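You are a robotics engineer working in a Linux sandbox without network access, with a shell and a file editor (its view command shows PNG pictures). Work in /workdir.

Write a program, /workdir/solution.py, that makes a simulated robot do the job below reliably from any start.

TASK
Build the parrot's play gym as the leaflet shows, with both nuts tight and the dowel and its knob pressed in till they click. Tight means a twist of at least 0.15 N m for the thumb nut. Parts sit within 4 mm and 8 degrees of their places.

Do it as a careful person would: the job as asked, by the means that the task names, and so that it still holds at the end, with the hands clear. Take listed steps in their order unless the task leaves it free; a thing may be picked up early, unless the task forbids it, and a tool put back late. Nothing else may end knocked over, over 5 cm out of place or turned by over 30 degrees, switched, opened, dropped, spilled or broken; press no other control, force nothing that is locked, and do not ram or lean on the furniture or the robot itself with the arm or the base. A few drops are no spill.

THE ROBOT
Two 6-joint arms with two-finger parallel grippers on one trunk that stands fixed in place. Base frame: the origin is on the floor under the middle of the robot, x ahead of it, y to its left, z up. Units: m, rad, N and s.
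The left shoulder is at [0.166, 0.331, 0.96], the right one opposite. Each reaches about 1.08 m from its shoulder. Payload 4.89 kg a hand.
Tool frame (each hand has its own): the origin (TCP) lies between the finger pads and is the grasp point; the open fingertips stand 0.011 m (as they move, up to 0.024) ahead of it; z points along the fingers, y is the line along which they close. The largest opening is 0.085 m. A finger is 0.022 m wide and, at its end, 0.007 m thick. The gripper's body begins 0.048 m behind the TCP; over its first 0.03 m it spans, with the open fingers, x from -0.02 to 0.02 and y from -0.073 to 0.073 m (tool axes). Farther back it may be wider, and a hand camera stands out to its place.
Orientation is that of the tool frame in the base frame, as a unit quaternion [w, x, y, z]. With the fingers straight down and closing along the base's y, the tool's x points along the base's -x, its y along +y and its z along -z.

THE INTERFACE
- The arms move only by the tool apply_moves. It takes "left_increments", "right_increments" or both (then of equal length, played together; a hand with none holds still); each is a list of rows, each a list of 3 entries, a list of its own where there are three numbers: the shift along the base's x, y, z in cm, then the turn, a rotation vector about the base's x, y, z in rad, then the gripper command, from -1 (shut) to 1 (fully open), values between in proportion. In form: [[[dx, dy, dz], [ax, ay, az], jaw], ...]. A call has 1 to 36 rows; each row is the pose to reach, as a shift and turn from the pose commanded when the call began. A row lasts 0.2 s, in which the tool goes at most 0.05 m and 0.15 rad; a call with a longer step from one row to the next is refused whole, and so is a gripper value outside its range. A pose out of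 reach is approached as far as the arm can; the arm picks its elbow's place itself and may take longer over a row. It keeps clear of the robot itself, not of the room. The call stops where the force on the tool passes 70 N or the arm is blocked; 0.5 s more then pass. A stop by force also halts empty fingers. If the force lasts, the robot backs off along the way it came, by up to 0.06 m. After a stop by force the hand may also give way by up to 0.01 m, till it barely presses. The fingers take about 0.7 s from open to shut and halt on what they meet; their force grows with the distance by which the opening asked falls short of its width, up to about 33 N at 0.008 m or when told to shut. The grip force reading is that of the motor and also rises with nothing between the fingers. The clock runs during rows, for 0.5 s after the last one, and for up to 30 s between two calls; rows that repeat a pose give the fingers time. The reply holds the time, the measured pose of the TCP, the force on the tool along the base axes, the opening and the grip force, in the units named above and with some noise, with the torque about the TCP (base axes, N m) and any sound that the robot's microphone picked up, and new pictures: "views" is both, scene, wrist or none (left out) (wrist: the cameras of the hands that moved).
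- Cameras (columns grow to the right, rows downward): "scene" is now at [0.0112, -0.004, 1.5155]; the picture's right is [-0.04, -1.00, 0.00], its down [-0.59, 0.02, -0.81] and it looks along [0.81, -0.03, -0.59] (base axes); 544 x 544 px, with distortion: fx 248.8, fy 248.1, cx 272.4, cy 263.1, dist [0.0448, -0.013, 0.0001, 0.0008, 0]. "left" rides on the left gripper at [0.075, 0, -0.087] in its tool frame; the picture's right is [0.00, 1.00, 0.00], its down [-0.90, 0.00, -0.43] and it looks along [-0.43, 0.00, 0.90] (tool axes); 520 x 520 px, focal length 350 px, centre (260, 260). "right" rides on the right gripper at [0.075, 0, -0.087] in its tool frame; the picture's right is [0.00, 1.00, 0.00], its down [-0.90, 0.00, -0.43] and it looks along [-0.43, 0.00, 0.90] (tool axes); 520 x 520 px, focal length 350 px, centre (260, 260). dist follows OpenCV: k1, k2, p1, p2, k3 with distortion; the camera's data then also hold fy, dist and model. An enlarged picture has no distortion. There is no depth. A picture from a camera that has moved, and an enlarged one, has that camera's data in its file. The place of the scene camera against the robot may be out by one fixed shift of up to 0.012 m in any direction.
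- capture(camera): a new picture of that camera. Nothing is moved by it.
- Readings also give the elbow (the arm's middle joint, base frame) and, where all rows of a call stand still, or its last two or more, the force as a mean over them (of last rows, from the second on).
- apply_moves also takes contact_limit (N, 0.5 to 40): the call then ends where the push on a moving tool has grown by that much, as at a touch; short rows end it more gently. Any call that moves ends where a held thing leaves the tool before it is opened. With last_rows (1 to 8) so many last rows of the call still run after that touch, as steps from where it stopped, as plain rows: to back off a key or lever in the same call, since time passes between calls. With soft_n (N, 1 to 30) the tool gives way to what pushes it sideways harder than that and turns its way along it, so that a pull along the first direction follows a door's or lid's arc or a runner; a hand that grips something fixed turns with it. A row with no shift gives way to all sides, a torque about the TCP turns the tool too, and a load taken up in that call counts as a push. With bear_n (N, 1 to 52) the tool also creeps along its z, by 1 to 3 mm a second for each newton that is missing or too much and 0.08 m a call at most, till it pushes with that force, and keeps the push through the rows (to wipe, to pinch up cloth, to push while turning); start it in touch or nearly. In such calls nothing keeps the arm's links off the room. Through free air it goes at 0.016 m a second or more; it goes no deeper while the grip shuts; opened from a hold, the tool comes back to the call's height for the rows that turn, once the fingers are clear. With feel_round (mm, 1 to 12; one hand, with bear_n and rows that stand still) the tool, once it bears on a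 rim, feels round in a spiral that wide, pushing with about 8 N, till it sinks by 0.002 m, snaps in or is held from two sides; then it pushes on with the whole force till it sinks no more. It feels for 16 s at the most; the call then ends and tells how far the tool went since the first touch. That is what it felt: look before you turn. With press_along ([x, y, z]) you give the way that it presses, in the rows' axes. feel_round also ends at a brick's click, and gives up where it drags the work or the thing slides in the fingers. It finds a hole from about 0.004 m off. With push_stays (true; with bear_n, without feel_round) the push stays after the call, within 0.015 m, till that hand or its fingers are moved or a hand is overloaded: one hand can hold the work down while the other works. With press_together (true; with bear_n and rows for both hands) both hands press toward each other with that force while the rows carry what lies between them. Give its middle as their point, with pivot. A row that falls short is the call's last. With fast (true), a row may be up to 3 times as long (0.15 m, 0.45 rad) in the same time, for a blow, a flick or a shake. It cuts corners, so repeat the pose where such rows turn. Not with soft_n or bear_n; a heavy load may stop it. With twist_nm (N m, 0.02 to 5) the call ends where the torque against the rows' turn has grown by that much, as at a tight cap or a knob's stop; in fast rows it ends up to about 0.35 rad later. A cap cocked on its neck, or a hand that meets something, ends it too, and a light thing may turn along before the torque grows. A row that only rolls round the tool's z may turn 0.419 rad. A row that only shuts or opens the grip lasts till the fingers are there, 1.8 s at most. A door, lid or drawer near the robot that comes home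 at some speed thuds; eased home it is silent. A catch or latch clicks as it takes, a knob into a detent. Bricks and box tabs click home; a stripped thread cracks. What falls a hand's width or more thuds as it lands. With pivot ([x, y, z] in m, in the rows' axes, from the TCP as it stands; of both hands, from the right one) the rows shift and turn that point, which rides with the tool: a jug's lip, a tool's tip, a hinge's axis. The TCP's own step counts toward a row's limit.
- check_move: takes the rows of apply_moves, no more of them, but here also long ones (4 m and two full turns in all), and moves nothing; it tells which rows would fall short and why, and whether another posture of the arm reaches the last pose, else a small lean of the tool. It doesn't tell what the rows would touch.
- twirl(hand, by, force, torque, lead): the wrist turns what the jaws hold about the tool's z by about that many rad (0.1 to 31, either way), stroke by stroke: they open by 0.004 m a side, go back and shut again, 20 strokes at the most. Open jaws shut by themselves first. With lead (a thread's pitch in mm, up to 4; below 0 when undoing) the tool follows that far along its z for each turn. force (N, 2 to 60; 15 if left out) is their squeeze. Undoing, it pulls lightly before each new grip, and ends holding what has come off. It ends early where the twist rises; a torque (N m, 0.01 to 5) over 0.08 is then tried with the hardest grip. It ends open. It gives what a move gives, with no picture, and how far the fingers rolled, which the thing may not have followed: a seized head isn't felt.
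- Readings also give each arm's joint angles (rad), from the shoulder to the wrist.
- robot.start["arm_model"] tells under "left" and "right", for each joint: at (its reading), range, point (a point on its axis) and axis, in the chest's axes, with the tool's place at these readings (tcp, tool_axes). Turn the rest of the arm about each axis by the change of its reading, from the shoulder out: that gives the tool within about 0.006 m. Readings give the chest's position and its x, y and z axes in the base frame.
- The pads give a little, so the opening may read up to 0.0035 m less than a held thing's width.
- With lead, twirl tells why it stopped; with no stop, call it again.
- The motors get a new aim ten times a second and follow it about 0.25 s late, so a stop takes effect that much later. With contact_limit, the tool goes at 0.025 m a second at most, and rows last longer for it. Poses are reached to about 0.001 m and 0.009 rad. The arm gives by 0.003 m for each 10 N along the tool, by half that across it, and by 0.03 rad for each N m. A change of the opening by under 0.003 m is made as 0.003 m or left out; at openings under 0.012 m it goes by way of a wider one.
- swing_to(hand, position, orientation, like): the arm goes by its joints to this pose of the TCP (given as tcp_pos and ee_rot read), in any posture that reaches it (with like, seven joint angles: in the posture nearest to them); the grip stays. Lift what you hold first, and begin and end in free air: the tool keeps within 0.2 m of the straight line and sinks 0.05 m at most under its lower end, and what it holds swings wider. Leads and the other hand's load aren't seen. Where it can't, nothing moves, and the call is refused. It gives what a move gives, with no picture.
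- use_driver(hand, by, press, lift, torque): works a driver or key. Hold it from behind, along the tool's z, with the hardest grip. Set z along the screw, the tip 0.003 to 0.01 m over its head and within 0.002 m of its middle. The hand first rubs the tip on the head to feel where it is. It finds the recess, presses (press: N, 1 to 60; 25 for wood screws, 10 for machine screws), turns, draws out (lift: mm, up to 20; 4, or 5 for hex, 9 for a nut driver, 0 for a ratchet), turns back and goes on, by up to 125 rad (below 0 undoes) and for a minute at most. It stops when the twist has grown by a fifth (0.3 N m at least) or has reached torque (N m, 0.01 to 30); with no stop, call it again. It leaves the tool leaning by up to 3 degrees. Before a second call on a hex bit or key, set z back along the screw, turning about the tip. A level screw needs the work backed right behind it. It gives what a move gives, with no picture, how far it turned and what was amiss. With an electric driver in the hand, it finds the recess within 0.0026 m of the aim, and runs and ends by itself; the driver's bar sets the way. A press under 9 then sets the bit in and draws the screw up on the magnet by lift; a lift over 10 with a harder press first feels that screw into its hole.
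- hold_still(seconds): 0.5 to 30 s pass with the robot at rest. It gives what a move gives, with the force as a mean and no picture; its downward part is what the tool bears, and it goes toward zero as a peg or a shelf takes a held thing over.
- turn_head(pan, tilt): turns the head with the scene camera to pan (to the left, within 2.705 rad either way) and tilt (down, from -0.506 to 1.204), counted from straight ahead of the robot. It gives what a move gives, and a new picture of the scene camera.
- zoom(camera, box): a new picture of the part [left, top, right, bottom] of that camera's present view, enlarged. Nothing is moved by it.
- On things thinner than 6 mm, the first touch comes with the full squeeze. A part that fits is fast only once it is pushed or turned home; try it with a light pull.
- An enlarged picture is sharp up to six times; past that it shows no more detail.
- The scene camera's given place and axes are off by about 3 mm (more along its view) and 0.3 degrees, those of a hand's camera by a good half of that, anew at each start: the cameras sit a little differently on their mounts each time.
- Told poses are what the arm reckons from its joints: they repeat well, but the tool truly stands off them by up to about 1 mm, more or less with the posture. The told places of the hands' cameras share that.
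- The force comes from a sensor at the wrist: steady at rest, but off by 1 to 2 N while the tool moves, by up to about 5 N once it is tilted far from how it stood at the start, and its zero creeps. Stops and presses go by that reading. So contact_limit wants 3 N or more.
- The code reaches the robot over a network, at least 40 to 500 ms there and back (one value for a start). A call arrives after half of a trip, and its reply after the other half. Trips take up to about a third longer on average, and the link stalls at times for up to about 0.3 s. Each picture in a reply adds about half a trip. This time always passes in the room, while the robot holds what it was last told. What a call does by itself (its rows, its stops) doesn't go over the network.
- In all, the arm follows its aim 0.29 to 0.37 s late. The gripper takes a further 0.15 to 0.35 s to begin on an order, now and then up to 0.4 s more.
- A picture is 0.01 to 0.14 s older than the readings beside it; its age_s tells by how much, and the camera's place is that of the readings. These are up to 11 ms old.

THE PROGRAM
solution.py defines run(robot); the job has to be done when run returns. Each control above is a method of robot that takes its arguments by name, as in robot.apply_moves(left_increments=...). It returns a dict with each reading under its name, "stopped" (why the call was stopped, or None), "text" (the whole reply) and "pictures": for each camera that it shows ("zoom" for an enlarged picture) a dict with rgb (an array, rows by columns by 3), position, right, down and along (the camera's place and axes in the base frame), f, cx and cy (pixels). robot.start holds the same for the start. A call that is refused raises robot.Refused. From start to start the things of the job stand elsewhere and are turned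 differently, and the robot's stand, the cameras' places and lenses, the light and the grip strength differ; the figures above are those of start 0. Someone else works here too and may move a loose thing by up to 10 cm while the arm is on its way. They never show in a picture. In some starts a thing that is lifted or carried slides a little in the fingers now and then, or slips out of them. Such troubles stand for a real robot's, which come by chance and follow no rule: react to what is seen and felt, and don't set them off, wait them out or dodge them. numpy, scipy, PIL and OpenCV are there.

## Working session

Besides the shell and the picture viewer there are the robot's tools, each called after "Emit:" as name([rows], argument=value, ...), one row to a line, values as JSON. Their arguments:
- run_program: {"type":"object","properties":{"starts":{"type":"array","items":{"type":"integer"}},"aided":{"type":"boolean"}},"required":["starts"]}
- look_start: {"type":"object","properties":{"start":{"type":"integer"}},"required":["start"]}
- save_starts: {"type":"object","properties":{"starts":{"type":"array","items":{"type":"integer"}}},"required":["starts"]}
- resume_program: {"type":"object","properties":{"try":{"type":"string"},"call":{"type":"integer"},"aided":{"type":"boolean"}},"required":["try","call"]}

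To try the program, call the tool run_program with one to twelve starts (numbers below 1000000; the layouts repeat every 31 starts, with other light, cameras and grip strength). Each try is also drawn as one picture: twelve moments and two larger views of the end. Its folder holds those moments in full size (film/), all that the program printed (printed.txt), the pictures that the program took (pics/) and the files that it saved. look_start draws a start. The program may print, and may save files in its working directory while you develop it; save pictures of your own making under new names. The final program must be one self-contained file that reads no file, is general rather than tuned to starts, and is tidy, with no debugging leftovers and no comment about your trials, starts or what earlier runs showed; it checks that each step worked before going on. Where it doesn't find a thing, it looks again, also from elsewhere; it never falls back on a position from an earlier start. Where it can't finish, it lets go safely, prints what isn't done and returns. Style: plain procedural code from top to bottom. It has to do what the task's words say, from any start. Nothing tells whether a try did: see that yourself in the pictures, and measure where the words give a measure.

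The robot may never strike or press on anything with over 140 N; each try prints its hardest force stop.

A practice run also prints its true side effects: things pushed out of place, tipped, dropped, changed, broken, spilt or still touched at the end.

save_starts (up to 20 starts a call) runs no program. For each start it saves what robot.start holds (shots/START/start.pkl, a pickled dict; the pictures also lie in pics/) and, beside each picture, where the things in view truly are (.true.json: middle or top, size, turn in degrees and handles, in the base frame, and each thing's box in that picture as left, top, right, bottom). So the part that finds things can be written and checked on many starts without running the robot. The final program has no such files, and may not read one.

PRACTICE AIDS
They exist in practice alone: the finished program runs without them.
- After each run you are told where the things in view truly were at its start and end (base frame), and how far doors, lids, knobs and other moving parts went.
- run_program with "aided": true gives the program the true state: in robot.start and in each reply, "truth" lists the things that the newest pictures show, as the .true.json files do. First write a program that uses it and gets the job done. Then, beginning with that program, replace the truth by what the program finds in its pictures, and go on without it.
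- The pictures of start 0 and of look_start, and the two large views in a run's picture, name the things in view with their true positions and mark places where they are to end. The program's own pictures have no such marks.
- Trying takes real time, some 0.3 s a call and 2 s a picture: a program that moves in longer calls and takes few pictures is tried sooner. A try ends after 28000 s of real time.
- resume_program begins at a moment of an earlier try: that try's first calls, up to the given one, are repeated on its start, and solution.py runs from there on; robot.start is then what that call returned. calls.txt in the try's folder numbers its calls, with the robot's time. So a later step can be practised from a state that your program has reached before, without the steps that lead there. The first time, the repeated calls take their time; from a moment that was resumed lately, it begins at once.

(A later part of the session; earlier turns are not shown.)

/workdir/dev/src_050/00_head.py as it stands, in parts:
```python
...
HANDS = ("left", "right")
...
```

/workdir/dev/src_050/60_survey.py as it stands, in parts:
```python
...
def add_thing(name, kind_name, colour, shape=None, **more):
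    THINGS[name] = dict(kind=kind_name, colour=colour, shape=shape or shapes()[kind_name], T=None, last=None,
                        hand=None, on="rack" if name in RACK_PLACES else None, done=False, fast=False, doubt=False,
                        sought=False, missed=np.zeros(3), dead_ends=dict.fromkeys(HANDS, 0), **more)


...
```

```bash
cd /workdir; python - <<'E'
import re
p='src/60_survey.py'; s=open(p).read()
s=s.replace('''                        sought=False, missed=np.zeros(3), dead_ends=dict.fromkeys(HANDS, 0), **more)''','''                        sought=False, askew=False, resets=0, missed=np.zeros(3), dead_ends=dict.fromkeys(HANDS, 0),
                        **more)''')
open(p,'w').write(s)
E
cat dev/trace.py; echo -----; cat dev/t_square.py; echo -----; cat dev/t_steps.py; echo ----; cat dev/cfg.json; echo; cat dev/rec.py; cat dev/q4.py; ls runs | tail -20
```

```text
import json as _js
_CFG = _js.load(open("/workdir/dev/cfg.json")) if "_CFG" not in globals() else _CFG
_LOG = None
def _say(*a):
    global _LOG
    line = "[%d %.0fs] " % (JOB["robot"].n + JOB.get("n0", 0), JOB["reading"]["time_s"]) + " ".join(str(x) for x in a)
    if type(JOB["robot"]._r).__name__ == "Replay":
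        print(line); return
    if _LOG is None:
        _LOG = open("trace.txt", "w"); open("cfg_used.json", "w").write(_js.dumps(_CFG))
    _LOG.write(line + "\n"); _LOG.flush()
def _d(A, B):
    """B against A: shift mm, turn deg"""
    return "d(%.1f %.1f %.1f | %.1f %.1f %.1f)" % (*((B[:3, 3] - A[:3, 3]) * 1000), *np.degrees(turn_between(A, B)))
def _desc(hand, T):
    f = T[:3, 2]
    return "t%.0f a%.0f %s s%.3f" % (np.degrees(np.arccos(min(1, -f[2]))), np.degrees(np.arctan2(f[1], f[0])), 'over' if T[2, 0] > 0.05 else 'undr', posture(hand, T)['stretch'])
def _wrap(name, after, before=None):
    if name not in globals(): return
    f = globals()[name]
    def g(*a, **k):
        s = before(*a, **k) if before else None
        try:
            r = f(*a, **k)
        except Mishap as e:
            if not getattr(e, "told", False):
                e.told = True; _say("MISHAP in", name, e)
            raise
        if after: after(r, s, *a, **k)
        return r
    globals()[name] = g
def _save(tag):
    if type(JOB["robot"]._r).__name__ == "Replay": return
    _os.makedirs("ck", exist_ok=True)
    _pk.dump((THINGS, {k: v for k, v in JOB.items() if k not in ("robot", "reading")}, JOB["robot"].n), open("ck/%d.pkl" % (JOB["robot"].n + JOB.get("n0", 0)), "wb"))
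    _say("== checkpoint", tag)
def _plan(p, s, name, *a, **k):
    _say("plan", name, None if p is None else "%s c%.1f %s -> %s %s grip %s (%.0fs)" % (p["hand"], p["cost"], _desc(p["hand"], p["take"]), _desc(p["hand"], p["leave"]), "" if p["final"] else "STAGE" + _p(p["target"]["T"]), ((inverse(p["target"]["T"]) @ p["leave"])[:3, 3] * 1000).round(), _tm.process_time() - s))
_wrap("plan_move", lambda p, s, *a, **k: JOB.get("quiet") or _plan(p, s, *a, **k), lambda *a, **k: _tm.process_time())
_wrap("fetch_early", lambda p, s, name: JOB.pop("quiet"), lambda name: JOB.update(quiet=True))
_wrap("take", None, lambda name, plan: JOB.get("quiet") and _plan(plan, _tm.process_time(), "EARLY " + name))
_wrap("plan_askew", lambda p, s, name: _say("plan ASKEW", name, p and p["source"]["gap"]))
_wrap("plan_clearing", lambda p, s, name: _say("plan CLEARING", name, p and p["source"]["name"]))
_wrap("see_top", lambda r, s, name: _say(" top off", name, (1000 * r).round(1)))
_wrap("has_moved", lambda r, s, name, tiles: r and _say(" has moved", name, _true(name)))
_wrap("thread_on", lambda r, s, hand, name: _say(" threaded", r, "calls", JOB["robot"].n - s, _force(hand), "short %.1f of %.1f" % (1000 * short_of_seat(name), 1000 * THINGS[name]["entry"])), lambda *a: JOB["robot"].n)
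_wrap("sight", lambda r, s, view, name: _say(" sight", name, r, _d(s, THINGS[name]["T"]), _true(name)), lambda view, name: THINGS[name]["T"])
_NM = {'base': 'play gym base', 'post': 'perch post', 'perch': 'long perch', 'side': 'ladder side', 'cup': 'feed cup', 'nut': 'thumb nut'}
def _true(name):
    """believed less true (aided tries)"""
    t = THINGS[name]
    if not JOB.get("truth") or t["T"] is None: return ""
    c = [u for u in JOB["truth"] if u["name"] == _NM.get(t["kind"]) or (t["kind"] not in _NM and (t["colour"] in u["name"] or t["kind"] in ("dowel", "knob")) and (t["kind"] in u["name"] or t["kind"] == "hexagon"))]
    if not c: return "true?"
    m = apply(t["T"], t["shape"]["middle"])
    u = min(c, key=lambda u: np.linalg.norm(m - u["centre"]))
    return "ERR(%.1f %.1f %.1f t%s)" % (*((m - u["centre"]) * 1000), u["tilt"])
_LAST = {}
_wrap("likeliest", lambda r, s, fits: _LAST.update(fits=fits))
_wrap("likeness", lambda r, s, name, *a, **k: _LAST.setdefault("like", []).append((name, *r)))
_wrap("fit_in_hand", lambda r, s, view, name: _say(" in hand", " ".join("%.2f" % f[1] for f in _LAST["fits"]), _d(s, THINGS[name]["T"]), _true(name)), lambda view, name: view["tool"] @ THINGS[name]["in_hand"])
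_wrap("fit_base", lambda r, s, *a: (not r or gap_between(s, THINGS["base"]["T"]) > 0.02) and _say(" base", r, _d(s, THINGS["base"]["T"]), _true("base")), lambda *a: THINGS["base"]["T"])
_wrap("fit_mate", lambda r, s, view, name, *a, **k: (gap_between(s, THINGS[name]["T"]) > 0.07 or name == 'dowel' and s is not THINGS[name]['T']) and _say(" mate", name, _d(s, THINGS[name]["T"]), "lean %.2f" % lean(THINGS[name]["T"])), lambda view, name, *a, **k: THINGS[name]["T"])
def _force(hand): return "F%s T%s o%.1f" % (reading(hand, "wrist_force").round(1), reading(hand, "wrist_torque").round(2), reading(hand, "opening") * 1000)
_wrap("lower", lambda r, s, hand, name, goal, *a: _say(" lower short %.1f" % ((THINGS[name]["T"] - goal(0.0))[2, 3] * 1000), "dF", (reading(hand, "wrist_force") - s).round(1), "stopped" if JOB["reading"]["stopped"] else "-"), lambda hand, *a: reading(hand, "wrist_force"))
_wrap("take", lambda r, s, name, plan: _say(" take", r, _force(plan["hand"])))
def _insp(r, s, view, name):
    fits = [f[1:] for f in _LAST["like"]]
    T, sc = max(fits, key=lambda f: f[1] + 0.05 * (f is fits[0]))
    _say(" inspect", name, r, "%.2f (rival %.2f)" % (sc, max([0] + [f[1] for f in fits if abs(f[0][2, 3] - T[2, 3]) > 0.002])), _d(seat_pose(name), T), _true(name))
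_wrap("inspect", _insp, lambda *a: _LAST.update(like=[]))
def _m(name, T): return "None" if T is None else "(%.0f %.0f %.0f y%.0f l%.0f)" % (*(apply(T, THINGS[name]["shape"]["middle"]) * 1000), heading(T), lean(T))
_wrap("confirm", lambda r, s, name, guesses, first: _say(" confirm", first["camera"], [_m(name, T) for T in guesses], "->", _m(name, r[0]), "%.2f" % r[1], "all", ["%.2f" % f[1] for f in _LAST["fits"]][:6], "own", _LAST.get("own")))
_wrap("own_outline", lambda r, s, *a: _LAST.update(own=int(max(r, -1) * 1000)))
_wrap("take_stock", lambda r, s, *a: _say(" stock"), lambda *a: _LAST.update(like=[]))
_wrap("plan_drag", lambda p, s, name: _say("plan DRAG", name, _m(name, THINGS[name]["T"]), p and (p[0], _desc(p[0], p[1]), _p(p[1]), (1000 * p[2]).round()), "%.0fs" % (_tm.process_time() - s)), lambda *a: _tm.process_time())
_wrap("plan_shift", lambda p, s, name, *a: _plan(p, s, "SHIFT " + name), lambda *a: _tm.process_time())
_wrap("learn_cameras", lambda r, s, *a: _say("cameras", r, _true("base")))
_wrap("bear_down", lambda r, s, hand, force, *a, **k: _say(" bear", force, k, _d(s, tool(hand)), _force(hand), "short %.1f" % (1000 * short_of_seat(held_by(hand))) if held_by(hand) else ""), lambda hand, *a, **k: tool(hand))
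_wrap("tighten", lambda r, s, hand, name: _say(" tight", r, "after %d calls" % (JOB["robot"].n - s), _force(hand), "short %.1f" % (1000 * short_of_seat(name))), lambda *a: JOB["robot"].n)
_wrap("locate", lambda r, s, name, *a: _say(" locate", name, r, _m(name, THINGS[name]["T"]), THINGS[name]["on"], _true(name)))
_wrap("locate_board", lambda r, s, name: _say(" locate board", name, _p(THINGS[name]["T"]), _true(name)))
_wrap("slide_base", lambda r, s, c: s is not THINGS["base"]["T"] and _say(" drawn near", _d(s, THINGS["base"]["T"]), _true("base"), "%.3f" % remoteness(THINGS["base"]["T"])), lambda c: THINGS["base"]["T"])
_wrap("feel_along", lambda r, s, hand, poses, limit: limit == 25 and _say(" drag", r, _force(hand)))
_wrap("build_in", None, lambda name: _save(name))
_wrap("take_stock", None, lambda *a: any(t["T"] is None or t["doubt"] for t in THINGS.values()) and _save("stock"))
for _n in ("advance", "travel", "glide", "play", "insert", "lay_down", "line_up", "make_fast", "fetch", "put_aside"): _wrap(_n, None)
_call0 = call
def call(action, **k):
    r = _call0(action, **k)
    if r.get("truth"): JOB["truth"] = r["truth"]["things"] if isinstance(r["truth"], dict) else r["truth"]
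    extra = [l for l in r.get("text", "").split("\n") if not l.startswith(("left_", "right_", "time_s", "chest", "head pan", "taken", "left joints", "right joints", "truth")) and "as much as was asked" not in l and l != r.get("stopped")]
    if extra and action not in ("capture", "zoom", "turn_head"): _say("  text:", " / ".join(extra)[:300])
    if r.get("stopped") and "asked" not in r["stopped"]: _say("  STOP", r["stopped"])
    return r
def _begin(robot):
    """Set up, from a checkpoint if the config names one; True if resumed."""
    robot = _Rec(robot)
    if not _CFG.get("load"):
        _set_up0(robot); return False
    things, job, n = _pk.load(open(_CFG["load"], "rb"))
    THINGS.clear(); THINGS.update(things); JOB.clear(); JOB.update(job)
    for t in THINGS.values():
        if t["kind"] in shapes(): t["shape"] = shapes()[t["kind"]]
    JOB.setdefault("clicked", False); JOB.setdefault("free force", {})
    for name, kind_name, colour, seat, mates, entry in leaflet_steps():
        THINGS[name].update(seat=pose((seat + BASE_TOP * Z) * MM), mates=mates, entry=entry * MM, stop=STOPS.get(kind_name, 0) * MM)
    JOB.update(robot=robot, n0=n + job.get("n0", 0), reading=robot.start)
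    if "left_tcp_pos" not in robot.start: call("hold_still", seconds=0.5)
    return True
_set_up0 = set_up

def _sj(r, s, hand, opening):
    if s is not None: _say("  twist drop %.2f" % (s - reading(hand, "wrist_torque")[2]))
_wrap("set_jaw", _sj, lambda hand, opening: reading(hand, "wrist_torque")[2] if JOB.pop("twisted", None) and opening > 0 else None)
_play0 = play
def play(hand, poses, **k):
    r = _play0(hand, poses, **k)
    if r and "twist_nm" in k: JOB["twisted"] = True
    return r

# ---- faults on purpose, to practise the recovery
_travel0 = travel
def travel(hand, goal):
    name = held_by(hand)
    if name is None or not _CFG.get("drop") or goal is PARKED[hand] or THINGS[name].get("dropped"): return _travel0(hand, goal)
    rng = JOB.setdefault("rng", np.random.default_rng([_CFG.get("seed", 0), int(abs(JOB["robot"].start["left_tcp_pos"][0]) * 1e4)]))
    THINGS[name]["dropped"] = True
    if rng.random() > _CFG["drop"].get(THINGS[name]["kind"], _CFG["drop"].get("*", 0)): return _travel0(hand, goal)
    park(other(hand))
    poses = route(hand, goal)
    if poses is None: return _travel0(hand, goal)
    k = int(rng.integers(0, max(1, min(len(poses), 33) - 2)))
    aim = tool(hand); wide = float(np.clip(2 * (THINGS[name]["width"] + 0.012) / FULL_OPENING - 1, -1, 1))
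    part = (poses + poses[-1:] * 4)[:k + 4]
    rows = [[(100 * (T[:3, 3] - aim[:3, 3])).tolist(), turn_between(aim, T).tolist(), -1.0 if i < k else wide] for i, T in enumerate(part)]
    call("apply_moves", **{hand + "_increments": rows[:36]})
    JOB["aim"][hand] = tool(hand)
    _say("DROP", name, "row %d of %d" % (k, len(poses)), _m(name, tool(hand) @ THINGS[name]["in_hand"]))
    set_jaw(hand, 0.0)
    return _travel0(hand, goal)

def attempt(step, *a):
    try:
        return step(*a)
    except Mishap as e:
        print(e)
    except Exception:
        if type(JOB["robot"]._r).__name__ == "Replay": raise
        print("CRASH", _tb.format_exc()[-700:]); _say("CRASH", _tb.format_exc()[-1500:])
-----
_wrap("nudge", lambda r, s, name, *a: _say(" nudged", name, _true(name)))
_wrap("square_up", lambda r, s, name: _say(" squared", name, r, ["%.2f" % f[1] for f in _LAST["fits"]]))
def run(robot):
    try:
        _begin(robot)
        if attempt(square_up, "red block"):
            attempt(true_up, "green knob")
        attempt(take_stock, True)
        print([n for n in ORDER if not THINGS[n]["done"]])
    except Exception:
        print(_tb.format_exc()[-900:])
-----
_run0, _build_in0 = run, build_in
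def set_up(robot): _set_up0(robot)
_GROUPS = [ORDER[:5], ORDER[5:11], ORDER[11:18], ORDER[18:19], ORDER[19:]]
def build_in(name):
    if name == _CFG.get("until"): return False
    if name in _CFG.get("skip", []):
        ORDER.remove(name); return True
    if _build_in0(name): return True
    _say("GAVE UP", name); _save(name); print("gave up", name)
    if not _CFG.get("drop"): return False
    if THINGS[name]["hand"]: put_aside(name)
    group = next(g for g in _GROUPS if name in g)
    for n in group[group.index(name):]:
        if n in ORDER: ORDER.remove(n)
    return True
def run(robot):
    try:
        _run0(_Rec(robot))
    except Exception:
        print(_tb.format_exc()[-600:])
globals().update(_CFG.get("set", {}))

_fetch0 = fetch
def fetch(name):
    th = THINGS[name]
    if _CFG.get("forcedrag") and th.get("dropped") and th["T"] is not None and not th["on"] and not th.get("dragged"):
        th["dragged"] = True
        JOB["anyway"] = True
        try: done = drag(name)
        finally: JOB["anyway"] = False
        if done:
            take_stock(); return False
    return _fetch0(name)
_elbow0 = elbow_room
def elbow_room(points, others):
    if JOB.get("anyway") and not JOB.get("anyway2"):
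        JOB["anyway2"] = True; return _elbow0(points, others) - 0.012
    return _elbow0(points, others)
_wrap("plan_drag", lambda *a: JOB.update(anyway2=False))
_wrap("play", lambda r, s, hand, poses, **k: k.get("bear_n") == 7 and _say(" dragged", _d(s, tool(hand)), _force(hand)), lambda hand, *a, **k: tool(hand))

_work_in0 = work_in
def work_in(hand, name, goal):
    th = THINGS[name]; off = _CFG.get("offset", {}).get(th["kind"])
    if off is None or th.get("set off"): return _work_in0(hand, name, goal)
    th["set off"] = True
    off = np.array(off) * MM * (-1 if "left" in name else 1)
    _say("OFFSET", name, off)
    return _work_in0(hand, name, lambda h: shifted(goal(h), off))
----
{}

import pickle as _pk, time as _tm, traceback as _tb, os as _os
np.set_printoptions(precision=4, suppress=True, linewidth=170)
class _Rec:
    """Records every call so that a try can be replayed offline."""
    def __init__(self, robot):
        self._r = robot; self.start = robot.start; self.Refused = robot.Refused; self.n = 0
        self._f = None if type(robot).__name__ == "Replay" else open("log.pkl", "wb")
        self._put(("start", {}, robot.start))
    def _put(self, item):
        if self._f:
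            a, k, r = item
            if isinstance(r, dict) and r.get("pictures"):
                r = dict(r, pictures={c: dict(p, rgb=cv2.imencode(".png", p["rgb"])[1].tobytes()) for c, p in r["pictures"].items()})
            _pk.dump((a, k, r), self._f); self._f.flush()
    def __getattr__(self, action):
        def f(**k):
            try:
                r = getattr(self._r, action)(**k)
            except self.Refused as e:
                self._put((action, k, "REFUSED " + str(e))); raise
            self.n += 1
            self._put((action, k, r)); return r
        return f
def _p(T):
    return "None" if T is None else "(%.1f %.1f %.1f y%.1f l%.1f)" % (*(T[:3, 3] * 1000), heading(T), lean(T))
from x import *
it=load(sys.argv[1])
for i,(a,k,r) in enumerate(it):
    if isinstance(r,dict) and r.get('truth'):
        t=r['truth']; t=t['things'] if isinstance(t,dict) else t
        print(i,a,[(u['name'],np.round(u['centre'],4).tolist(),u['yaw'],u['tilt']) for u in t if 'chew block' in u['name'] or 'base' in u['name']])
047_start152
047_start153
047_start154
047_start155
047_start156
048_start152
049_start106
049_start143
049_start90
049_start99
050_start157
050_start158
050_start159
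050_start160
050_start161
050_start162
050_start163
050_start164
050_start165
050_start183
```

```bash
cd /workdir; cat src/70*.py src/75*.py 2>/dev/null | head -520; ls src
```

```text
# ---------------------------------------------------------------- choosing grips

@functools.lru_cache(maxsize=None)
def grips(kind_name):
    """The ways to hold a kind of part: tool poses in the part's frame, their widths and their costs."""
    shape, found = shapes()[kind_name], []
    aside = 2 if kind_name == "nut" else 7           # a nut's knurled rim creeps off the edge of a pad
    offsets = np.array(list(itertools.product((0, -aside, aside), [0], (3.5, 5, 7, 11, 17))))
    pad = pad_points((1, -1))
    for point, closing, width, extra in KINDS[kind_name]["pinches"]:
        down = unit(closing * closing[2] - Z) if abs(closing[2]) < 1 else X
        for angle in range(-180, 180, 10):
            start = frame(np.cross(closing, down), closing, down, np.array(point) * MM) @ spin(Y, angle)
            touch, bite = [depth_outside(shape, apply(start, (offsets[:, None] + pad * [1, y, 1]).reshape(-1, 3) * MM))
                           .min(1).reshape(len(offsets), -1) < 0 for y in (width / 2 - 0.4, width / 2 + 0.9)]
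            for offset, touched in zip(offsets[~bite.any(1)], touch[~bite.any(1)]):
                if touched.sum() >= 4:
                    spread = np.sqrt(pad[touched][:, [0, 2]].var(0).sum())
                    found.append((start @ pose(offset * MM - Z * reach_of_tips(width * MM)), width * MM,
                                  extra + 4 / (spread + 0.5) + 0.03 * abs(offset[0]) + 1.5 / offset[2]))
    return [np.array(column) for column in zip(*found)]


def grips_of(name):
    """The ways to hold a part; while it is held, only the one."""
    thing = THINGS[name]
    if thing["hand"] is None:
        return grips(thing["kind"])
    return inverse(thing["in_hand"])[None], np.array([thing["width"]]), np.zeros(1)


def pose_costs(hand, at, lift, longest=MAX_STRETCH - 0.002):
    """How awkward tool poses are, from which the tool must also rise by lift; inf where out of reach."""
    stance = posture(hand, at)
    stretch = np.maximum(stance["stretch"], posture(hand, shifted(at, Z * lift))["stretch"])
    tilt = np.degrees(np.arccos(np.clip(-at[..., 2, 2], -1, 1)))
    cost = ((tilt / 50) ** 2 + np.maximum(0, stretch - 0.775) / 0.04 + 0.15 * np.abs(stance["roll"])
            + 0.8 * np.maximum(0, at[..., 2, 0]))
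    return np.where((stretch < longest) & (tilt < 76), cost, np.inf)


def foreseen(name, meanwhile=True):
    """What will stand about when this part's turn comes; with meanwhile, also what stands about until then."""
    earlier = [part for part in ORDER[:ORDER.index(name)] if not THINGS[part]["done"]]
    return (solids([name] + ([] if meanwhile else earlier))
            + [(THINGS[part]["shape"], seat_pose(part), 0.0) for part in earlier])


def site(name, T, lift, others, skew=0, gap=FINGER_GAP):
    """A pose among other solids at which the part is to be taken or left, with a first cost of each grip and turn.

    With a skew (degrees) the fingers come down that far askew, and turn the part as they close."""
    thing, (held, widths, _) = THINGS[name], grips_of(name)
    gripped, gap = turned(T, Z * np.radians(skew), apply(T, thing["shape"]["middle"])), gap + 0.6 * MM * abs(skew)
    flips = KINDS[thing["kind"]]["flips"][:None if lean(T) > 45 or thing["hand"] else 1]
    at = np.vstack([gripped @ KINDS[thing["kind"]]["turns"] @ flip for flip in flips])[None] @ held[:, None]
    lowest = (at[..., 2, 3] + reach_of_tips(widths)[:, None] * at[..., 2, 2] - 0.011 * np.abs(at[..., 2, 0])
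              - ((widths[:, None] + gap) / 2 + 0.007) * np.abs(at[..., 2, 1]))
    floor = apply(T, thing["shape"]["cloud"])[:, 2].min()
    if thing["kind"] in ("perch", "rung"):
        floor = level_under(at[..., :3, 3] + 0.02 * at[..., :3, 2])
    over_floor = (lowest - floor) / MM
    lowest_tip, longest = (-4, MAX_STRETCH + 0.001) if thing["hand"] else (1.5, MAX_STRETCH - 0.002)
    usable = (over_floor > lowest_tip) & (at[..., 2, 2] < -0.2)
    costs = {hand: np.full(usable.shape, np.inf) for hand in HANDS}
    for hand in [thing["hand"]] if thing["hand"] else HANDS:
        costs[hand][usable] = (pose_costs(hand, at[usable], lift, longest)
                               + 0.5 * np.maximum(0, 2.5 - over_floor[usable]))
    return dict(name=name, T=T, gripped=gripped, gap=gap, lift=lift, others=others, at=at, costs=costs,
                hovers={}, barred=0)


def way_out(hand, at, opening, part, others, spare=AMPLE_ROOM):
    """A clear way for the open hand from the part: the pose where it ends and its clearance."""
    best = (None, 0.0)
    for way in (-at[:3, 2], unit(Z - at[:3, 2]), Z):
        least = spare
        for distance in np.arange(0.012, 0.2, 0.012):
            U = shifted(at, way * distance)
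            least = hand_room(hand, U, opening, others, least) if in_reach(hand, U) else 0.0
            if least <= best[1] or min(room(shape, U, part, 2 * MM) for shape in hand_shapes(in_mm(opening))) < 2 * MM:
                break
            if distance > 0.03 and all(hand_room(hand, U, o, part + others, 0.01) >= 0.01 for o in (0.0, opening)):
                best = U, least
                break
        if best[1] >= spare:
            break
    return best


def access(hand, place, at, width):
    """For the tool pose at which a part is held at a site: where the empty hand hovers, and the least clearance."""
    opening, others, shape = width + place["gap"], place["others"], THINGS[place["name"]]["shape"]
    part, gripped = [(shape, place["T"], 0.0)], [(shape, place["gripped"], 0.0)]
    if (room(hand_shapes(in_mm(width))[1], at, gripped, 2 * MM) < 2 * MM
            or min(room(piece, at, part, 2 * MM) for piece in hand_shapes(in_mm(opening))) < 2 * MM):
        return None, 0.0
    spare = hand_room(hand, at, opening, others, AMPLE_ROOM)
    for height in np.linspace(0, place["lift"], int(place["lift"] / 0.015) + 2):
        if spare > LEAST_ROOM:
            spare = hand_room(hand, shifted(at, Z * height), width, others, spare)
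    return way_out(hand, at, opening, part, others, spare) if spare > LEAST_ROOM else (None, 0.0)


def check_site(place, hand, grip, turn):
    """Add to a first cost what the lack of room makes of it."""
    hover, spare = access(hand, place, place["at"][grip, turn], grips_of(place["name"])[1][grip])
    place["hovers"][hand, grip, turn] = hover
    place["barred"] += hover is None
    place["costs"][hand][grip, turn] += (AMPLE_ROOM - spare) / (3 * MM) if spare > LEAST_ROOM else np.inf


def totals(source, target):
    own = grips_of(source["name"])[2]
    return np.array([own + source["costs"][hand].min(1) + target["costs"][hand].min(1) for hand in HANDS])


def choose_grip(source, target, patience=8000):
    """The best hand and grip to bring the part from one site to the other, or None."""
    _, widths, own = grips_of(source["name"])
    total, best = totals(source, target), None
    for count in range(patience):
        side, grip = np.unravel_index(total.argmin(), total.shape)
        if total[side, grip] >= (best["cost"] - 0.01 * count if best else np.inf):
            break
        hand = HANDS[side]
        keys = [(hand, grip, place["costs"][hand][grip].argmin()) for place in (source, target)]
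        unchecked = [(place, key) for place, key in zip((source, target), keys) if key not in place["hovers"]]
        if unchecked:
            place, key = max(unchecked[::-1], key=lambda pair: pair[0]["barred"])
            check_site(place, *key)
            total[side, grip] = own[grip] + source["costs"][hand][grip].min() + target["costs"][hand][grip].min()
        else:
            best = dict(hand=hand, cost=total[side, grip], width=widths[grip], source=source, target=target,
                        hover=source["hovers"][keys[0]], take=source["at"][keys[0][1:]],
                        leave=target["at"][keys[1][1:]])
    return best


def elbow_room(points, others):
    """How far the points lie, seen from above, from the table's edge, the other solids and the base's rim."""
    spare = np.array([cv2.pointPolygonTest(JOB["table outline"], tuple(point[:2]), True) - 0.03 for point in points])
    for shape, T, _ in others:
        rim = cv2.convexHull(apply(T, shape["cloud"])[:, :2].astype(np.float32))
        apart = np.array([-cv2.pointPolygonTest(rim, tuple(point[:2]), True) for point in points])
        spare = np.minimum(spare, np.abs(apart) if shape is shapes()["base"] else apart)
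    return spare


def free_spots(name, others, count):
    """Roomy places on the table or on the bare base, where both hands can get at a part."""
    spots = box(np.arange(0.6, 0.95, 0.025), np.arange(-0.35, 0.36, 0.025), [0])
    spots[:, 2] = level_under(spots)
    spare, base = np.where(from_cup_holes(spots) < 0.025, 0, elbow_room(spots, others)), THINGS["base"]
    if THINGS[name]["shape"]["size"] < SMALL:
        holes = apply(base["T"], base["shape"]["points"][base["shape"]["owner"] < 0])
        spare = np.minimum(spare, np.linalg.norm(spots[:, None, :2] - holes[:, :2], axis=2).min(1) + 0.005)
    far = np.hypot(spots[:, 0] - 0.06, np.abs(spots[:, 1]) + 0.42)
    worth, chosen = np.where(spare > 0.022, np.minimum(spare, 0.045) - 0.12 * far, -np.inf), []
    while len(chosen) < count and worth.max() > -np.inf:
        chosen.append(spots[worth.argmax()])
        worth[np.linalg.norm(spots - chosen[-1], axis=1) < 0.06] = -np.inf
    return chosen


def rest_sites(name, start):
    """Sites at which the part, taken from the pose start, can be laid down for a while."""
    thing, others = THINGS[name], foreseen(name)
    if name == "perch":
        for y in (-0.02, 0.01, -0.06):
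            T = THINGS["base"]["T"] @ pose((-0.07, y, BASE_TOP * MM)) @ spin(Z, 90)
            if room(thing["shape"], shifted(T, Z * 0.006), others, 0.005) >= 0.005:
                yield site(name, T, LIFT_OFF, others)
    rests = resting(thing)[1:] if thing["kind"] in ("post", "dowel") else [
        way for way in resting(thing) if lean(way[0]) < lean(start) + 45]
    spots = free_spots(name, others, 12 if thing["kind"] == "side" else 6)
    for spot, (rest, period) in itertools.product(spots, rests):
        for yaw in np.arange(0, period or 1, 30):
            T = pose(spot) @ spin(Z, yaw) @ rest
            feet = apply(T, thing["shape"]["cloud"])
            steady = ((level_under(feet) == spot[2]).all()
                      and all(on_table(foot, 0.03) for foot in feet[::1 + len(feet) // 40]))
            if steady and room(thing["shape"], shifted(T, Z * 0.008), others, 0.007) >= 0.007:
                yield site(name, T, LIFT_OFF, others)


def seat_pose(name, height=0.0, offset=0 * X):
    """Where the part belongs, raised by a height and set off, going by how the base and its mates truly stand."""
    thing, base = THINGS[name], THINGS["base"]["T"]
    T = base @ shifted(thing["seat"], Z * height + offset)
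    mates = [THINGS[mate] for mate in thing["mates"]]
    if not mates or not all(mate["done"] for mate in mates):
        return T
    anchors = [(thing["seat"][0, 3], mate["seat"][1, 3], thing["seat"][2, 3] + height) for mate in mates]
    found = np.array([apply(mate["T"] @ inverse(mate["seat"]), anchor) for mate, anchor in zip(mates, anchors)])
    yaw = np.degrees(np.arctan2(*(found[0] - found[-1])[1::-1])) - 90 if len(mates) > 1 else heading(T)
    return pose([*found.mean(0)[:2], T[2, 3]] + offset) @ spin(Z, yaw)


def best_first(places, bound):
    """The most promising of the sites in turn, going by a bound on their cost that rises as grips are ruled out."""
    places = list(places)
    for _ in range(min(30, len(places))):
        place = places.pop(np.argmin([bound(place) for place in places]))
        if bound(place) == np.inf:
            return
        yield place


def plan_detour(name, source, seat, best=None):
    """A plan that lays the part down where a better grip can be had, if that beats the best so far."""
    def bound(rest):
        return totals(source, rest).min() + totals(rest, seat).min()

    for rest in best_first(rest_sites(name, source["T"]), bound):
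        if best and bound(rest) >= best["cost"] - (not best["final"]):
            break
        first = choose_grip(source, rest, 800)
        second = first and choose_grip(rest, seat, 800)
        if second and (best is None or first["cost"] + second["cost"] < best["cost"]):
            best = dict(first, final=False, cost=first["cost"] + second["cost"])
    return best


def plan_shift(name, source=None):
    """A plan that lays the part down in the open; unless it is held already, where there is a way on from."""
    def bound(rest):
        return totals(source or rest, rest).min() + lean(rest["T"]) / 12 + 3 * rest["T"][0, 2]

    seat, rests = seat_site(name), best_first(rest_sites(name, THINGS[name]["T"]), bound)
    for plan in itertools.islice(filter(None, (choose_grip(source or rest, rest, 800) for rest in rests)), 10):
        if not source or choose_grip(plan["target"], seat) or plan_detour(name, plan["target"], seat):
            return dict(plan, final=False)
    return None


def seat_site(name):
    """The part's seat as a site; a nut's grip has to leave the arm a good swing clockwise."""
    seat = site(name, seat_pose(name), THINGS[name]["entry"] + HOVER, foreseen(name, meanwhile=False))
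    for hand, costs in seat["costs"].items():
        costs += 3 * THINGS[name]["dead_ends"][hand]
        if THINGS[name]["kind"] == "nut":
            ahead = np.cumprod([np.roll(costs < np.inf, k, axis=1) for k in range(8)], axis=0).sum(0)
            costs[:] = np.where(ahead > 3, costs + 0.25 * (8 - ahead), np.inf)
    return seat


def source_site(name, others):
    thing = THINGS[name]
    return site(name, thing["T"], thing["entry"] + HOVER if thing["on"] else LIFT_OFF, others)


def plan_move(name, others, straight=True):
    """How to fetch the part from among these solids to its seat, or else to a place from where that can be done."""
    source, seat = source_site(name, others), seat_site(name)
    best = choose_grip(source, seat) if straight else None
    best = best and dict(best, final=True)
    if best is None or best["cost"] > AWKWARD:
        best = plan_detour(name, source, seat, best)
    return best


def plan_askew(name):
    """A plan that brings a loose part into the open although the fingers have little room or can't get square to it."""
    thing, others = THINGS[name], solids([name])
    for skew in () if thing["on"] else (0, 15, -15, 30, -30, 40, -40, 50, -50):
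        source = site(name, thing["T"], LIFT_OFF, others, skew, FINGER_GAP if skew else 0.004)
        free = not skew or all(room(thing["shape"], shifted(T, Z * 3 * MM), others, MM) >= MM
                               for T in line(thing["T"], source["gripped"]))
        plan = free and choose_grip(source, source, 800) and plan_shift(name, source)
        if plan:
            return plan
    return None


def loose_near(name, distance):
    """The other loose parts that lie within a distance of this one, the nearest first."""
    thing = THINGS[name]
    apart = {part: room(thing["shape"], thing["T"], [(THINGS[part]["shape"], THINGS[part]["T"], 0.0)], distance)
             for part in ORDER if part != name and THINGS[part]["T"] is not None and not THINGS[part]["on"]}
    return [part for part in sorted(apart, key=apart.get) if apart[part] < distance]


def plan_clearing(name):
    """A plan that lays a loose neighbour down elsewhere, if it is such neighbours that bar the way; or None."""
    near = loose_near(name, 0.06)
    source = source_site(name, solids([name, *near]))
    for part in near if near and choose_grip(source, source, 800) else ():
        plan = plan_shift(part, source_site(part, solids([part])))
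        if plan:
            return plan
    return None


def fingertip_presses(name):
    """Hands and tool poses with the shut fingertips just over the part's top and room to come down; the best first."""
    thing, others = THINGS[name], solids([name])
    shape, part = thing["shape"], [(thing["shape"], thing["T"], 0.0)]
    skin, inner = apply(thing["T"], shape["skin"]), apply(thing["T"], (shape["skin"] + shape["cores"]) / 2)
    found = []
    for x, y, _ in inner[np.unique(np.round(inner[:, :2] / 0.012), axis=0, return_index=True)[1]]:
        top = np.array([x, y, skin[np.linalg.norm(skin[:, :2] - [x, y], axis=1) < 0.011, 2].max(initial=0.0) + 0.003])
        off_middle = np.linalg.norm((top - apply(thing["T"], shape["middle"]))[:2])
        for yaw, pitch in itertools.product(range(-180, 180, 30), (0, 20, 40, 55)):
            T = pointing(top, yaw, pitch) @ pose([-0.009 * (pitch > 0), 0, -reach_of_tips(0.0)])
            found += [(pose_costs(hand, T, LIFT_OFF) + off_middle / 0.015, hand, T) for hand in HANDS]
    return [(hand, T) for cost, hand, T in sorted(found, key=lambda press: press[0])[:1500] if cost < np.inf
            and all(hand_room(hand, shifted(T, Z * height), 0.0, near, LEAST_ROOM) >= LEAST_ROOM
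                    for height, near in ((-0.004, others), (0.0, part), (LIFT_OFF, others)))]


def plan_drag(name):
    """A hand, a pose from which it presses on a loose part, and a shift that draws the part into the open; or None."""
    thing, others = THINGS[name], solids([name])
    shape, start = thing["shape"], thing["T"]
    fixed = solids([part for part in ORDER if not THINGS[part]["on"]])
    skin = apply(start, shape["skin"][::1 + len(shape["skin"]) // 60])
    rolls = len(KINDS[thing["kind"]]["turns"]) == ROUND and 45 < lean(start) < 135
    length = unit(start[:3, 2] * [1, 1, 0]) if rolls else X
    rings = lathe([(distance, 0) for distance in (0.018, 0.04, 0.07, 0.1)], 24)
    shifts = rings[(np.abs(rings[:, 1]) < 0.019) | (not rolls)] @ [length, np.cross(Z, length), Z]

    def burden(shift):
        return (0.1 * np.linalg.norm(shift) + 0.3 * max(0.8, from_shoulders(skin + shift).mean())
                - np.minimum(elbow_room(skin + shift, others), 0.03).mean())

    worst, presses = burden(0 * X) - 0.002, fingertip_presses(name)
    for value, *shift in sorted((burden(shift), *shift) for shift in shifts):
        path = line(start, shifted(start, shift), 0.005)
        if value < worst and all(room(shape, shifted(T, Z * 0.004), fixed, MM) > -MM for T in path):
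            for hand, at in presses[:150]:
                if all(in_reach(hand, T)
                       and hand_room(hand, shifted(T, -0.004 * Z), 0.0, others, LEAST_ROOM) >= LEAST_ROOM
                       for T in line(at, shifted(at, shift), 0.008)[::-1]):
                    return hand, at, np.array(shift)
    return None


# ---------------------------------------------------------------- looking again

def sight(view, name):
    """Measure a thing anew about where it is believed to stand; False if it isn't there."""
    thing = THINGS[name]
    T, score = fit_near(name, thing["T"], view)
    if score < FOUND or farthest(thing["shape"], T, thing["T"]) > 0.004 and score < SURE:
        return False
    if thing["on"] == "rack":
        settle("rack", shifted(THINGS["rack"]["T"], (T - thing["T"])[:3, 3]))
    thing["T"] = T
    return True


def vantage(hand, points, suits):
    """Tool poses from which the hand's camera has the points in sight, along a line that suits; best first."""
    others, found, target = solids(), [], (points.min(0) + points.max(0)) / 2
    distance = 0.2 + 0.7 * np.linalg.norm(points - target, axis=1).max()
    for yaw, pitch, farther in itertools.product(range(-180, 180, 30), (-45, -25, 0, 20, 45), (0, 0.1)):
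        T = viewpoint(hand, target, distance + farther, yaw, pitch)
        view = lens(hand, T)
        cost = pose_costs(hand, T, 0.0) + abs(pitch + 25) / 25 + 10 * farther
        if cost < np.inf and suits(unit(target - view["T"][:3, 3])):
            found.append((cost + 12 * (1 - in_sight(view, points[::1 + len(points) // 40], others).mean()), T))
    return (T for _, T in sorted(found, key=lambda pair: pair[0])
            if hand_room(hand, T, FULL_OPENING, others, 0.025) >= 0.025)


def look_at(points, suits=np.any):
    """A hand's picture of some points, or None if neither hand can get one."""
    for hand in sorted(HANDS, key=lambda hand: (hand == "left") != (points[:, 1].mean() > 0)):
        for T in itertools.islice(vantage(hand, points, suits), 3) if held_by(hand) is None else ():
            park(other(hand))
            if route(hand, T):
                travel(hand, T)
                return look(hand, points, 0.06)
    return None


def telling(name, T, ray):
    """Whether a look along the ray tells how the part is tipped: a flat one has to show its face."""
    return THINGS[name]["kind"] != "side" or abs(ray @ T[:3, 1]) > 0.45


def look_round():
    """The head's pictures of the table with both arms out of the way, marked where they differ from the kept ones."""
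    for hand in HANDS:
        park(hand)
    tiles = list(table_tiles())
    for view, before in zip(tiles, JOB["tiles"]):
        change = np.log((blurred(view, 1)[0] + 6) / (blurred(before, 1)[0] + 6))
        changed = (np.abs(change - np.median(change, (0, 1))).max(2) > 0.09).astype(np.uint8)
        changed = cv2.morphologyEx(changed, cv2.MORPH_OPEN, np.ones((2, 2)))
        view["changed"] = cv2.morphologyEx(changed, cv2.MORPH_CLOSE, np.ones((13, 13))) > 0
    return tiles


def hidden_places(name):
    """Places on the table to search from above: first the last known one, then what the head can't see."""
    low, high = JOB["table outline"].min(0) + 0.05, JOB["table outline"].max(0) - 0.05
    spots = box(np.arange(low[0], min(high[0], 1.16), 0.02), np.arange(low[1], high[1], 0.02), [0])
    spots[:, 2] = level_under(spots) + 0.012
    others = solids([name])
    spots = spots[[all(near_depth(shape, T, spot[None], MM) > 0 for shape, T, _ in others) for spot in spots]]
    worth = np.where(in_sight(lens("scene"), spots, others), 0.03, 1.0)
    if THINGS[name]["last"] is not None:
        worth *= 1 + 20 * np.exp(-np.linalg.norm(spots[:, :2] - THINGS[name]["last"][:2, 3], axis=1) / 0.08)
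    near = np.linalg.norm(spots[:, None, :2] - spots[:, :2], axis=2) < 0.11
    for _ in range(14):
        best = (near @ worth).argmax()
        yield spots[near[best]]
        worth[near[best]] *= 0.01


def usual_places(name):
    """Where a lost part may be without lying loose: where it was, at its seat or in the rack."""
    thing = THINGS[name]
    if thing["last"] is None:
        return []
    period = KINDS[thing["kind"]]["rests"][0][1] if "dowel" in thing["mates"] else 0
    return ([thing["last"]] + [seat_pose(name, thing["stop"]) @ spin(Z, yaw) for yaw in np.arange(0, period or 1, 15)]
            + ([rack_pose(name)] if name in RACK_PLACES else []))


def confirm(name, guesses, first):
    """Check poses found in one view against a second view; the two together tell how high and how tipped it lies."""
    shape, others = THINGS[name]["shape"], solids([name])
    middle = apply(guesses[0], shape["middle"])
    ray = unit(middle - first["T"][:3, 3])
    second = look_at(apply(guesses[0], shape["skin"]), lambda way: way @ ray < 0.85 and telling(name, guesses[0], way))
    if second is None:
        return None, 0.0

    def level_fit(guess):
        T, score = fit_near(name, guess, second)
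        U, first_score = fit_near(name, T, first)
        allowed = 0.004 if first["camera"] == "scene" else 0.002
        return T, np.sqrt(score * first_score) + 0.07 - 40 * max(0.0, farthest(shape, T, U) - allowed)

    def free_fit(guess):
        T = refine(shape, guess, [first, second], MOVES, others, reaches=(5, 3, 2, 1.2, 0.7))[0]
        scores = [likeness(name, T, view, MOVES, [0.3 * MM] * 3 + [0.002] * 3)[1] for view in (first, second)]
        return T, np.sqrt(np.prod(scores)) * (apply(T, shape["cloud"])[:, 2].min() > JOB["table"] - 0.003)

    def free_fits(T, found_in, view):
        about, length = apply(T, shape["middle"]), T[:3, (shape["high"] - shape["low"]).argmax()]
        deeper = unit(about - found_in["T"][:3, 3])
        across = unit(np.cross(deeper, length))
        tipped = [turned(turned(T, length * roll, about), across * tip, about)
                  for tip in np.arange(-0.7, 0.7, 0.005 / shape["size"]) for roll in (0, -0.35, 0.35)]
        shifts, spans = np.c_[[deeper, length, across], np.zeros((3, 3))], (0.06, 0.2 * shape["size"], 0.003)
        return [free_fit(U) for U in search(shape, tipped, view, shifts, spans, 2 * MM, others, 4) + [T]]

    def borne_out(fits):
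        return [(T, score) for T, score in fits if score > FOUND and own_outline(name, T, second) > 0]

    if shape["size"] < 0.02:                         # which way round a small part lies is hard to tell from afar
        guesses = guesses + [turned(T, np.pi * Z, apply(T, shape["middle"])) for T in guesses if 45 < lean(T) < 135]
    fits = borne_out([level_fit(T) for T in guesses] + [fit for T in guesses for fit in free_fits(T, first, second)])
    if THINGS[name]["kind"] == "knob":               # it can come to rest anywhere on its dome
        fits += borne_out(free_fit(pose(middle) @ spin(Z, yaw) @ spin(Y, tip) @ pose(-shape["middle"]))
                          for tip in (110, 135, 160) for yaw in range(0, 360, 30))
    if shape["size"] > SMALL and likeliest(fits)[1] < SURE + 0.1:
        fits += borne_out(free_fits(fit_leaning(second, name, middle)[0], second, first))
    return likeliest(fits)


def candidates(name, tiles):
    """Lists of (pose, likeness, view) for a part: from the head's pictures, then from above with the hands' cameras."""
    def lying(view):
        return [(*fit, view) for fit in find_in(view, name) + [likeness(name, T, view) for T in usual_places(name)]]

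    yield [find for view in tiles for find in lying(view)]
    if THINGS[name]["shape"]["size"] > SMALL:
        yield [(*fit, view) for view in tiles for fit in find_leaning(view, name)]
    yield from map(lying, filter(None, map(look_at, hidden_places(name))))


def locate(name, tiles):
    """Search for a part until two views agree on its pose; False if it isn't found."""
    thing = THINGS[name]
    thing.update(last=thing["last"] if thing["T"] is None else thing["T"], T=None, on=None, done=False, doubt=False,
                 sought=True)
    middle = thing["shape"]["middle"]
    for finds in candidates(name, tiles):
        finds = [find for find in finds if find[1] > 0.5 * FOUND and from_shoulders(apply(find[0], middle)) < 1.1]
        finds.sort(key=lambda find: -find[1] - 2 * own_outline(name, find[0], find[2]))
        fits = []
        while finds and len(fits) < 3 and likeliest(fits)[1] < SURE:
            best, _, view = finds[0]
            close = [np.linalg.norm(apply(T, middle) - apply(best, middle)) < 0.04 for T, _, _ in finds]
            guesses = [T for (T, _, found_in), near in zip(finds, close) if near and found_in is view]
            fits.append(confirm(name, guesses[:3], view))
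            finds = [find for find, near in zip(finds, close) if not near]
        T, score = likeliest(fits)
        if score > (SURE if thing["shape"]["size"] > SMALL else FOUND + 0.1):
            racked = name in RACK_PLACES and lean(T) < 15 and np.linalg.norm((T - rack_pose(name))[:3, 3]) < 0.012
            thing.update(T=T, sought=False, on="rack" if racked else "base" if over_seat(name, T) else None)
            return True
    return False


def locate_board(name):
    """Find the base or the rack again, with all that stands on it, within a shove of where it was."""
    board = THINGS[name]
    riders = [part for part in ORDER if THINGS[part]["on"] == name and not THINGS[part]["hand"]]
    shape = loaded(name, {part: inverse(board["T"]) @ THINGS[part]["T"] for part in riders})
    view, others = look("scene", apply(board["T"], shape["cloud"]), 0.12), solids([name, *riders])
    shoves = box(np.arange(-0.1, 0.11, 0.05), np.arange(-0.1, 0.11, 0.05), [0])
    guesses = [shifted(board["T"] @ spin(Z, yaw), shove) for yaw in range(-35, 36, 7) for shove in shoves]
    starts = search(shape, guesses, view, FLAT_MOVES, (0.026, 0.026, shape["size"] / 16), 3 * MM, others, 8)
    T, share = likeliest([refine(shape, start, [view], FLAT_MOVES, others, reaches=(5, 3, 2, 1.2, 0.7))[:2]
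                          for start in starts])
    if share < 0.5 and (riders or name == "base"):
        raise Mishap(f"the {name} is not to be seen")
    if share >= 0.5 and farthest(shape, T, board["T"]) > 0.005:
        settle(name, T)
    board["doubt"] = False


def has_moved(name, tiles):
    """Whether the head's pictures have changed where the thing stood, and no longer show it there."""
00_head.py
10_geometry.py
20_parts.py
25_kit.py
30_vision.py
40_motion.py
50_finding.py
60_survey.py
70_planning.py
75_looking.py
80_handling.py
85_fitting.py
90_job.py
```

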